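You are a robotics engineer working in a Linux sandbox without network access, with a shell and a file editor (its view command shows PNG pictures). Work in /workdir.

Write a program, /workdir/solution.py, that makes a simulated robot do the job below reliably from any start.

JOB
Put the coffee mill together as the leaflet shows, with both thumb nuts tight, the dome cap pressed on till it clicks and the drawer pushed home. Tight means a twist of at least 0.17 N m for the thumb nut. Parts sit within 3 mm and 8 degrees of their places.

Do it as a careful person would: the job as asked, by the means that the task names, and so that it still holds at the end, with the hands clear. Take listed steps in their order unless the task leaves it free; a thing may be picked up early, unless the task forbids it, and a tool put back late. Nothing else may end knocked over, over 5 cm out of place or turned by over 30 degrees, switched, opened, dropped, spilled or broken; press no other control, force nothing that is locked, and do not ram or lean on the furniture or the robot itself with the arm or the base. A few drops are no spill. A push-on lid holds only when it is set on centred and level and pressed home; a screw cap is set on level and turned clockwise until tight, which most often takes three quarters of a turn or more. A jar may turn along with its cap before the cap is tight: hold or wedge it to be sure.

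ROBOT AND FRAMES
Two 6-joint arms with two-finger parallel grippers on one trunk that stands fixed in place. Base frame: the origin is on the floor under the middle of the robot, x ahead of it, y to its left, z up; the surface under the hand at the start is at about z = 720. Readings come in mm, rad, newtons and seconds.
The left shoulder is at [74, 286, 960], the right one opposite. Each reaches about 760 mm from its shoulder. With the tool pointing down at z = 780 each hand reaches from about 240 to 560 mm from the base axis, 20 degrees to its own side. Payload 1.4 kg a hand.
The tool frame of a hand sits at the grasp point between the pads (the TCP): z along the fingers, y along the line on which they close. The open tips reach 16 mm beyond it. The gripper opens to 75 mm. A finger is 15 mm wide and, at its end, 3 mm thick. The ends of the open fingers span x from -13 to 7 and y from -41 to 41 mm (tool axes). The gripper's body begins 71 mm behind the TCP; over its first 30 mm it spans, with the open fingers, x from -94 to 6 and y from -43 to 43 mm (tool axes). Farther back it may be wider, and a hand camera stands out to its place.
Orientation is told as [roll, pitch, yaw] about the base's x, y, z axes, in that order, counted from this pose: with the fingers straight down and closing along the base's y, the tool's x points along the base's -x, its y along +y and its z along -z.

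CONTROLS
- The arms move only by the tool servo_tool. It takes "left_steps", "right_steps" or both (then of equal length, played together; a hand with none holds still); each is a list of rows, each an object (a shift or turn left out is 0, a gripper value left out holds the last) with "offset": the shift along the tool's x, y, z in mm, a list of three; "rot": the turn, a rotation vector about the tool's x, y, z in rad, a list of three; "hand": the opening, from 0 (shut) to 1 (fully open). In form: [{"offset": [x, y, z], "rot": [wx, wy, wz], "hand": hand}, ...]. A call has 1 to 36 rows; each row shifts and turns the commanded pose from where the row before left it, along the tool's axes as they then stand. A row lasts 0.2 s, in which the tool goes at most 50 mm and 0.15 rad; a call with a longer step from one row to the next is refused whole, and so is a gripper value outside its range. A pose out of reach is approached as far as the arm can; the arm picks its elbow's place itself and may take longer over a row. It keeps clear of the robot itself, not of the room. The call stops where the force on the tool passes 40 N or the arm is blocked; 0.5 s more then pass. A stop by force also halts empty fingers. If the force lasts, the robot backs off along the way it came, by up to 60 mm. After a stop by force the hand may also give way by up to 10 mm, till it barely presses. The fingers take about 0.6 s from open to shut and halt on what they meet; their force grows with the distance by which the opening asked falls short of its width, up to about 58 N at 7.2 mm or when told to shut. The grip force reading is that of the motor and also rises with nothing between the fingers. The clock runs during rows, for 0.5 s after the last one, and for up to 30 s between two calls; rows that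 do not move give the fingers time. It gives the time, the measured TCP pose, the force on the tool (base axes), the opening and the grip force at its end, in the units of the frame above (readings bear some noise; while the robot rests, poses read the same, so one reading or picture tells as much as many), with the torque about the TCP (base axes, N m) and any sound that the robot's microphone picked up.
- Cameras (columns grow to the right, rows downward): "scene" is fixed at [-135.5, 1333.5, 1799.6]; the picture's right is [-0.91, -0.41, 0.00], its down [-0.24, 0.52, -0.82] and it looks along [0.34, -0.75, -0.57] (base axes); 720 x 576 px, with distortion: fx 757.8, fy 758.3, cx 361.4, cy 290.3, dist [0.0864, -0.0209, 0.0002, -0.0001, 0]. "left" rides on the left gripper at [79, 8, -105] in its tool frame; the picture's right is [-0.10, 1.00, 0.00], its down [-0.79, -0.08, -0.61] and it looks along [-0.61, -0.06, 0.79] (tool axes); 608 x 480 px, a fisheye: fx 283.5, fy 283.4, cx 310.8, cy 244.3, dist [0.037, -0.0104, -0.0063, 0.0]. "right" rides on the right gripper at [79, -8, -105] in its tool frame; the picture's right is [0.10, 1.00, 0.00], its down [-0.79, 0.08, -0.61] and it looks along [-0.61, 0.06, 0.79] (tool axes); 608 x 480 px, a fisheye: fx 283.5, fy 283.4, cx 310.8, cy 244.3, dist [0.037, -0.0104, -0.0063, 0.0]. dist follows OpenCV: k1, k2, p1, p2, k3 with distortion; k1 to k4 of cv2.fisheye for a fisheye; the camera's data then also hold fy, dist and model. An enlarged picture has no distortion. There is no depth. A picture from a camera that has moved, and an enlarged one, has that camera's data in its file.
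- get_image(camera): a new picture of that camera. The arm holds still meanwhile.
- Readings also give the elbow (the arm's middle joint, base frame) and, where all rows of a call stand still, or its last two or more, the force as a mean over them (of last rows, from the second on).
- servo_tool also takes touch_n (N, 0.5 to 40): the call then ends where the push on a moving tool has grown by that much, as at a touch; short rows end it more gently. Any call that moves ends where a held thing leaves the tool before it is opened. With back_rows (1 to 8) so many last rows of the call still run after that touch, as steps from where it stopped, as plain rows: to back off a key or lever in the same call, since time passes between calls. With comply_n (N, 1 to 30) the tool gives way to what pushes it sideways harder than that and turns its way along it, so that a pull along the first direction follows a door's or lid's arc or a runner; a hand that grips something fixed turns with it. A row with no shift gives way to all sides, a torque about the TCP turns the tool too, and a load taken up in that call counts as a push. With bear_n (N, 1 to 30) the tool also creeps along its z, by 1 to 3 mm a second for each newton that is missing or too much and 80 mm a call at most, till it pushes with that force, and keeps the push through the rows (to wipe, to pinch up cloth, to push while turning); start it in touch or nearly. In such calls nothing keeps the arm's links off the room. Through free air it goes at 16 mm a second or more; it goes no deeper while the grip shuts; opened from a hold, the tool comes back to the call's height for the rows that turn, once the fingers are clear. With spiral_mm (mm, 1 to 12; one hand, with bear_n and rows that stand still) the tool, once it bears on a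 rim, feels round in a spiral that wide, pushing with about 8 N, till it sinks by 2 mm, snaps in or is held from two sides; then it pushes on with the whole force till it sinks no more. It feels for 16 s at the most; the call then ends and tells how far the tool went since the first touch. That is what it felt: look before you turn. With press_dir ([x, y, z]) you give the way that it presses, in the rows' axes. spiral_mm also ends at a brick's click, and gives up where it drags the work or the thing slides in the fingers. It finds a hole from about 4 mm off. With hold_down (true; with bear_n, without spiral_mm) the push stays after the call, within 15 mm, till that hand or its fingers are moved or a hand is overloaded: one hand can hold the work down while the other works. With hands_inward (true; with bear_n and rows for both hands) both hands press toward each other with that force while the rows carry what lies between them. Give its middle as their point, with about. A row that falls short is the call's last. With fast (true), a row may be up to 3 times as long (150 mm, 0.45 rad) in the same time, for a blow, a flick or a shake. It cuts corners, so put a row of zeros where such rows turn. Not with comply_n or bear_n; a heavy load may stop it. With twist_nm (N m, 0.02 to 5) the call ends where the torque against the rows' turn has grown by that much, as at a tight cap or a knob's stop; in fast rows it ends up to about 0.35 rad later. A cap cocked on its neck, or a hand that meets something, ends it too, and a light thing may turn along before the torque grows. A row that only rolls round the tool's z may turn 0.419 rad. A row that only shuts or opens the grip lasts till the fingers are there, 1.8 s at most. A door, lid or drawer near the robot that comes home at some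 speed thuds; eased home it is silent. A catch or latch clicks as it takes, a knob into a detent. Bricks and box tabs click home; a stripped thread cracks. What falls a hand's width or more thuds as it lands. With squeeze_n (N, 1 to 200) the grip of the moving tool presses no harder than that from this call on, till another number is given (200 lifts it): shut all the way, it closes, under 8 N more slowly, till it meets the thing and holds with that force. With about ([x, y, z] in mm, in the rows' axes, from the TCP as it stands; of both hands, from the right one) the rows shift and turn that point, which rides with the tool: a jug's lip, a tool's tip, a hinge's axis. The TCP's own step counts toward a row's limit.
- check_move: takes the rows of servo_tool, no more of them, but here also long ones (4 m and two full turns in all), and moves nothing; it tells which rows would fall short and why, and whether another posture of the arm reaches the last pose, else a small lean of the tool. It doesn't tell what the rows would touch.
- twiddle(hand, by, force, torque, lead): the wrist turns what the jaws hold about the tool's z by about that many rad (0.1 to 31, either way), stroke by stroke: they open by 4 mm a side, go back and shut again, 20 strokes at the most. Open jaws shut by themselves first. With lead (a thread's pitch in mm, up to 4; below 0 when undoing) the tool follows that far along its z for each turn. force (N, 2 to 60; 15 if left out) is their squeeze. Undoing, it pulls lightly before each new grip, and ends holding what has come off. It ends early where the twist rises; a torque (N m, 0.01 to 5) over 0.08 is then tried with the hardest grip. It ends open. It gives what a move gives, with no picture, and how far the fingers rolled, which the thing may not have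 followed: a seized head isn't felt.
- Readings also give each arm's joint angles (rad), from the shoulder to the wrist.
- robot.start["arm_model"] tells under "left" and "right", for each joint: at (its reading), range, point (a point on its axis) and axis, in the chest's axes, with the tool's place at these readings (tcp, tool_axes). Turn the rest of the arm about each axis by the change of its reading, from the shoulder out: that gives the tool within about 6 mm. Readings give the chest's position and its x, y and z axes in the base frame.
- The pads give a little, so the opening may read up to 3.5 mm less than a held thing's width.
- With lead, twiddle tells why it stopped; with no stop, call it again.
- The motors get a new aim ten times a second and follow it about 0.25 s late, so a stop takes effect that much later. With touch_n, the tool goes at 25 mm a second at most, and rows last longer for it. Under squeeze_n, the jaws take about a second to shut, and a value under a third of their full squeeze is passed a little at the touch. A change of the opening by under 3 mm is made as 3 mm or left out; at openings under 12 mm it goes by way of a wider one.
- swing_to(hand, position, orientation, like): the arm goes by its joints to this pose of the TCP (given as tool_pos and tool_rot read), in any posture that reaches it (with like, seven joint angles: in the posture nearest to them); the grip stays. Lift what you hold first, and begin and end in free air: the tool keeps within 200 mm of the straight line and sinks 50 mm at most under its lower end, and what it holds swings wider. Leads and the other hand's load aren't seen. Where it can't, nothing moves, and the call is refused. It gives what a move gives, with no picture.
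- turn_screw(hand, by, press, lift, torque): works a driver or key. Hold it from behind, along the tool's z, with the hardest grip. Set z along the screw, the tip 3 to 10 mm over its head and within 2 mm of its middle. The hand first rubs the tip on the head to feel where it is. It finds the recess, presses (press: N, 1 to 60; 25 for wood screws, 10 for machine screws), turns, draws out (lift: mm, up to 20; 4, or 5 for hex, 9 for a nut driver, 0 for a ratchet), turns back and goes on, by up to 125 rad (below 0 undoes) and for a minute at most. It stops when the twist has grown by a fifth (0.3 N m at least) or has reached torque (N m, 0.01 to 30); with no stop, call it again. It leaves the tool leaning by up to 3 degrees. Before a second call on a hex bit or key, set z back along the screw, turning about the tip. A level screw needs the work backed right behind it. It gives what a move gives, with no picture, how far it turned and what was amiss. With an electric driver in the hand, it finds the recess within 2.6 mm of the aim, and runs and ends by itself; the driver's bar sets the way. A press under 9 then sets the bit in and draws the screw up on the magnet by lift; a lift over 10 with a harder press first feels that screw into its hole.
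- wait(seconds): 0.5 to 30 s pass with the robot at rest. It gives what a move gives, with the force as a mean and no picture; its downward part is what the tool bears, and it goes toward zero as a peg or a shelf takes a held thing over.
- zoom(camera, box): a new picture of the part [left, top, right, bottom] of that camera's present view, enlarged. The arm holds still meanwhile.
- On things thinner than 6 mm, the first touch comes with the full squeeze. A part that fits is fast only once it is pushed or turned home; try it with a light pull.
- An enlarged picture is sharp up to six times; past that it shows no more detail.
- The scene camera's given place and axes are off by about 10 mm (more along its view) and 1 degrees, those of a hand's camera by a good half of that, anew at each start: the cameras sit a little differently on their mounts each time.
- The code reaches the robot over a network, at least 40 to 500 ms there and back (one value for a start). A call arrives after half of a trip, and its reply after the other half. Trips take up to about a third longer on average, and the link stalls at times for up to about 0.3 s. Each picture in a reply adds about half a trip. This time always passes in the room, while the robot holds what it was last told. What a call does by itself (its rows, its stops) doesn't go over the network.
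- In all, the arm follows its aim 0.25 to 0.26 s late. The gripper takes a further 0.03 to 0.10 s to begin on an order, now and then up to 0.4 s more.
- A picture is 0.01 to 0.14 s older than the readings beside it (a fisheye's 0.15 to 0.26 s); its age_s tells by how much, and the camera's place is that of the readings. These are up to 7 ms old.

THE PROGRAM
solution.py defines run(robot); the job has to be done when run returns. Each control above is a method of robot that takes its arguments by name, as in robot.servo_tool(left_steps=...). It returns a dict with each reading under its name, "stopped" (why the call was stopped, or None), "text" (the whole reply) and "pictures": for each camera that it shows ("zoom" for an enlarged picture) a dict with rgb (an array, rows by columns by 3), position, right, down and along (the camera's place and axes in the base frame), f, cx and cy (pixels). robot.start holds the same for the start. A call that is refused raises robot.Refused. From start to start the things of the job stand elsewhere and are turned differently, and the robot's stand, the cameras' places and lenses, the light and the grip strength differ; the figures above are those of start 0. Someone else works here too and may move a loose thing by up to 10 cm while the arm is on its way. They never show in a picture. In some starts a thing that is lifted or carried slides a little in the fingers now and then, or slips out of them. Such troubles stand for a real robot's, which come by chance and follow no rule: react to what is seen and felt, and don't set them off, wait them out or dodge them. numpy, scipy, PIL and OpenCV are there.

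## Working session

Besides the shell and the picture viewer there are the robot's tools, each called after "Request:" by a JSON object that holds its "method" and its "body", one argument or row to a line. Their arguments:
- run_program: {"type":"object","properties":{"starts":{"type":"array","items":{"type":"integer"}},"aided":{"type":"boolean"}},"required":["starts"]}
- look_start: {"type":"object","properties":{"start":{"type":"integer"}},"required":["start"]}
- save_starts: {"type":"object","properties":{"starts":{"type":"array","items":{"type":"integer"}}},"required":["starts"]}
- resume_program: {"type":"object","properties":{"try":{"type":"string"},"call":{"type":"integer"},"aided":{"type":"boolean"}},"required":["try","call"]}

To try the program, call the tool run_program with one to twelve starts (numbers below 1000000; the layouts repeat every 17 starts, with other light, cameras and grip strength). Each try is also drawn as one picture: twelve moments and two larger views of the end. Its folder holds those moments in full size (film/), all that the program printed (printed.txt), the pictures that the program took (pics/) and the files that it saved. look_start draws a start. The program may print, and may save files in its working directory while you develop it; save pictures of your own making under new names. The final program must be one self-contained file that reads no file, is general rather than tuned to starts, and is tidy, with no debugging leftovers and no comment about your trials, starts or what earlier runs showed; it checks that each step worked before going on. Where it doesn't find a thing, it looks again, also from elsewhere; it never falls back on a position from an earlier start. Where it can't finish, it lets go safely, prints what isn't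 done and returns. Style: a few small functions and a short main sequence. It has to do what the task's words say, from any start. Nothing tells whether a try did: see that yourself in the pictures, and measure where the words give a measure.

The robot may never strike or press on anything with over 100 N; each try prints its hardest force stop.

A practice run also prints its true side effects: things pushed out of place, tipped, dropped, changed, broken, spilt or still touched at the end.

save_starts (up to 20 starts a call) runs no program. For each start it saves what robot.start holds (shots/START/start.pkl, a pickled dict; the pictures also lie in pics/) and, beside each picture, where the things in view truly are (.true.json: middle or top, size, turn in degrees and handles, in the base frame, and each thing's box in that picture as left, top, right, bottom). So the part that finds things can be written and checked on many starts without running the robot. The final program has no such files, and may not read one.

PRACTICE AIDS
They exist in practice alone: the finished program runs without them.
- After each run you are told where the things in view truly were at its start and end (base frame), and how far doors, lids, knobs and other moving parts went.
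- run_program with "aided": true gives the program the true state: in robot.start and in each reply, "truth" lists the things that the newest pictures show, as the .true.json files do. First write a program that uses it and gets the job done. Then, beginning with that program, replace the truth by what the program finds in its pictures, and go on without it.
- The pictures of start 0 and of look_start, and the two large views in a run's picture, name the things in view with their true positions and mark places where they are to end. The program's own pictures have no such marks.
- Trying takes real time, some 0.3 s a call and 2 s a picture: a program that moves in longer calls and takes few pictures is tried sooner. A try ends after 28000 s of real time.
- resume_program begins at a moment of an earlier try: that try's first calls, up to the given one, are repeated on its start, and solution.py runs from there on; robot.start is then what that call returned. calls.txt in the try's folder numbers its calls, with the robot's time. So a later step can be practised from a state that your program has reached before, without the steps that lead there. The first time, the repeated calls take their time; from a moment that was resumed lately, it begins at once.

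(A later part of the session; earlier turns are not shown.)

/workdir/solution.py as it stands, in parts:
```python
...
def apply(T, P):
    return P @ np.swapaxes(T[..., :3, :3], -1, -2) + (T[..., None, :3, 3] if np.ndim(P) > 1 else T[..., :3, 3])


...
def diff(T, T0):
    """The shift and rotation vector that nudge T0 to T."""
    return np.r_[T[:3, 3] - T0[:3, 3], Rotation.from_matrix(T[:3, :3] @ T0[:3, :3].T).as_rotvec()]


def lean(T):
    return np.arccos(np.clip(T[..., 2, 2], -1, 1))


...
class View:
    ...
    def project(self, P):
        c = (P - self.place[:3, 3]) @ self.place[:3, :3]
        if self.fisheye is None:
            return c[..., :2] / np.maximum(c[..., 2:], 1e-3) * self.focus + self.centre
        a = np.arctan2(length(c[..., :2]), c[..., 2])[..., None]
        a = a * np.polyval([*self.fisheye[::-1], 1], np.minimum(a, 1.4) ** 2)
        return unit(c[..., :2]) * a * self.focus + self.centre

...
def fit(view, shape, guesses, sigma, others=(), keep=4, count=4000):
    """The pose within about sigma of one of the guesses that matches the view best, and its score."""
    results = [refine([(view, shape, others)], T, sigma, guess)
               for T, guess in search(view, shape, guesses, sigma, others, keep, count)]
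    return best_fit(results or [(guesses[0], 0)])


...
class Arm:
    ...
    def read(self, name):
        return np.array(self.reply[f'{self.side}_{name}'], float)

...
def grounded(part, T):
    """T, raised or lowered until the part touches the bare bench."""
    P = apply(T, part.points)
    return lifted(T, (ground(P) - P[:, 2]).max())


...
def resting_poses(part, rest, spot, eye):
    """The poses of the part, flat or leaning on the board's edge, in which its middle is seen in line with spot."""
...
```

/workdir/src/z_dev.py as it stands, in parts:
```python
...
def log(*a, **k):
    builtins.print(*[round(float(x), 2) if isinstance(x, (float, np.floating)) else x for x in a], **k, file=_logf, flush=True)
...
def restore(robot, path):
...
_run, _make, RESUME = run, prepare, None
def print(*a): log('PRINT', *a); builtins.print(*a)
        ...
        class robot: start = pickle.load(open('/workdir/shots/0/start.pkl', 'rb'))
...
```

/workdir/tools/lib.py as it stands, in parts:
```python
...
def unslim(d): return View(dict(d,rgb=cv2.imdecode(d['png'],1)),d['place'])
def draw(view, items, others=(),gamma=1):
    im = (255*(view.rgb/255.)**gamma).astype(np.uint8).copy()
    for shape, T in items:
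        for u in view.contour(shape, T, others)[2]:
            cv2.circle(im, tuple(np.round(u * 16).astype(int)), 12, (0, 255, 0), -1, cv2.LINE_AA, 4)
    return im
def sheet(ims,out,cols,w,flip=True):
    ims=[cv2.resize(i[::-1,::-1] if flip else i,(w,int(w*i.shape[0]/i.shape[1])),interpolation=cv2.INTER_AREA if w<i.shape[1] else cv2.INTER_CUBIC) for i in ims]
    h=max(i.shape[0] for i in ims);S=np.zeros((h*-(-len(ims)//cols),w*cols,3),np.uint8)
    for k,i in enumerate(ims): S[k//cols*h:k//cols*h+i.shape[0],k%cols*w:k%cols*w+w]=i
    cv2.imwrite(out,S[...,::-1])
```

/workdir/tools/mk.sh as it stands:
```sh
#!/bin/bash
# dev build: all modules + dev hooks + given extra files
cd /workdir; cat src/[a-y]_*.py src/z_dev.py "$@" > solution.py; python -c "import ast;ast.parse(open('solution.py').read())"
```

```bash
cd /workdir; export OMP_NUM_THREADS=1
cat > /tmp/m.py <<'EOF'

def run(robot):
    import traceback
    pics = {}
    for side in ('left', 'right'):
        reply = robot.get_image(camera=side); pics.update(reply['pictures'])
    class Proxy:
        start = {**robot.start, **reply, 'pictures': pics}
        def __getattr__(self, name): return getattr(robot, name)
    def prep(shop):
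        old = restore(None, '/workdir/runs/039_start122/cp_5nut.pkl')
        for p, q in zip(shop.parts[:6], old.parts):
            p.local, p.seat, p.done, p.carrier = q.local, q.seat, True, shop.mill
        _make(shop)
    globals()['prepare'] = prep
    try: _run(Proxy())
    except Exception: log(traceback.format_exc()[-900:]); print('CRASH')
EOF
tools/mk.sh /tmp/m.py
(timeout 500 python tools/audit.py 5 7,9 122,127,133 > /tmp/a1.txt 2>&1 & timeout 500 python tools/audit.py 6 6,8 127,133 > /tmp/a2.txt 2>&1; wait); cat /tmp/a1.txt; echo; cat /tmp/a2.txt | cut -c1-200
```

```text
122 collar lean90 [ -90. -395.]:  r8>0  r4 IN (43s)
127 collar lean90 [ -92. -201.]:  r8>0  r3 IN (45s)
133 collar lean90 [-126. -261.]:  r6 IN (1s)
122 cap lean90 [ -78. -123.]:  r11 IN (16s)
122 cap lean180 [-104. -117.]:  r15>90  r4 IN (29s)
127 cap lean90 [ -57. -242.]:  r4 IN (2s)
127 cap lean180 [ -89. -226.]:  r14>90  r3 IN (28s)
133 cap lean90 [ -29. -229.]:  r9>0  l4 IN (19s)
133 cap lean180 [  17. -191.]:  r16>90  r6 IN (28s)

127 nut lean90 [ -32. -122.]:  r11>90  r3 IN (32s)
127 nut lean180 [  -9. -119.]:  r15>90  r3 IN (33s)
133 nut lean90 [-172. -171.]:  r5>0  l1 IN (22s)
133 nut lean180 [-124.  -61.]:  l15>90  l3 IN (33s)
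127 crank lean80 [-212. -217.]:  r13>0  r7 IN (17s)
127 crank lean80 [-227. -183.]:  r9 IN (1s)
127 crank lean166 [-196. -246.]:  r51>86  l12>0  r7 IN (130s)
133 crank lean80 [-216. -271.]:  r15>0  l9 IN (17s)
133 crank lean80 [-211. -225.]:  l19>0  l8 IN (17s)
133 crank lean166 [-100. -141.]:  l54>86  l21>0  l8 IN (129s)
```

Request:
{"method": "resume_program", "body": {
  "try": "040_start139",
  "call": 705
}}

```text
start 139: the program ran to its end; ended at 1640 s after 156 calls; force stops 0; side effects: none; picture: runs/041_start139/film.png
truly, at the start (base frame, mm): brass bush middle [441.0, -89.0, 737.0], turned -54.0 degrees; ring burr middle [570.0, -383.0, 742.0], turned -18.0 degrees; burr spindle middle [550.0, -149.0, 777.0], turned -99.0 degrees; bean hopper middle [515.0, 148.0, 758.0], turned -90.0 degrees; notched collar middle [460.0, -446.0, 724.0], turned -7.0 degrees; mill crank middle [422.0, -237.0, 732.0], turned -87.0 degrees; grounds drawer middle [467.0, 376.0, 749.0], turned 155.0 degrees; thumb nut middle [500.0, -271.0, 739.0], turned 4.0 degrees; thumb nut middle [386.0, -191.0, 727.0], turned -59.0 degrees; dome cap middle [479.0, -198.0, 740.0], turned 102.0 degrees; mill board middle [550.0, -15.0, 726.0], turned -90.0 degrees; coffee mill case middle [585.0, -15.0, 777.0], turned -90.0 degrees
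truly, at the end (base frame, mm): ring burr middle [587.0, -15.0, 802.0], turned 90.0 degrees; burr spindle middle [587.0, -15.0, 843.0], turned -6.0 degrees; bean hopper middle [586.0, -14.0, 832.0], turned -90.0 degrees; notched collar middle [460.0, -446.0, 724.0], turned -7.0 degrees; mill crank middle [422.0, -237.0, 732.0], turned -88.0 degrees; grounds drawer middle [567.0, -16.0, 762.0], turned -89.0 degrees; thumb nut middle [526.0, -245.0, 739.0], turned -108.0 degrees; thumb nut middle [641.0, -68.0, 816.0], turned -17.0 degrees; dome cap middle [480.0, -198.0, 740.0], turned 102.0 degrees; teal gym shorts middle [659.0, -524.0, 754.0], its own corners (two of the hem, then the upper outer ends) [[613.0, -514.0, 721.0], [622.0, -643.0, 721.0], [726.0, -643.0, 725.0], [752.0, -494.0, 722.0]], the middle of its top edge [679.0, -600.0, 721.0], 18% lying open
Trying again: the nut is not where it was.
Trying again: the nut is not where it was.
Trying again: the nut is not where it was.
Trying again: the nut is not where it was.
Trying again: the nut is not where it was.
Trying again: the nut is not where it was.
Trying again: the nut is not where it was.
Trying again: the nut is not where it was.
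Trying again: the nut is not where it was.
Trying again: the nut is not where it was.
Trying again: the nut is not where it was.
Trying again: the nut is not where it was.
Trying again: the nut is not where it was.
Trying again: the nut is not where it was.
Not done: nut, collar, crank, cap.
```

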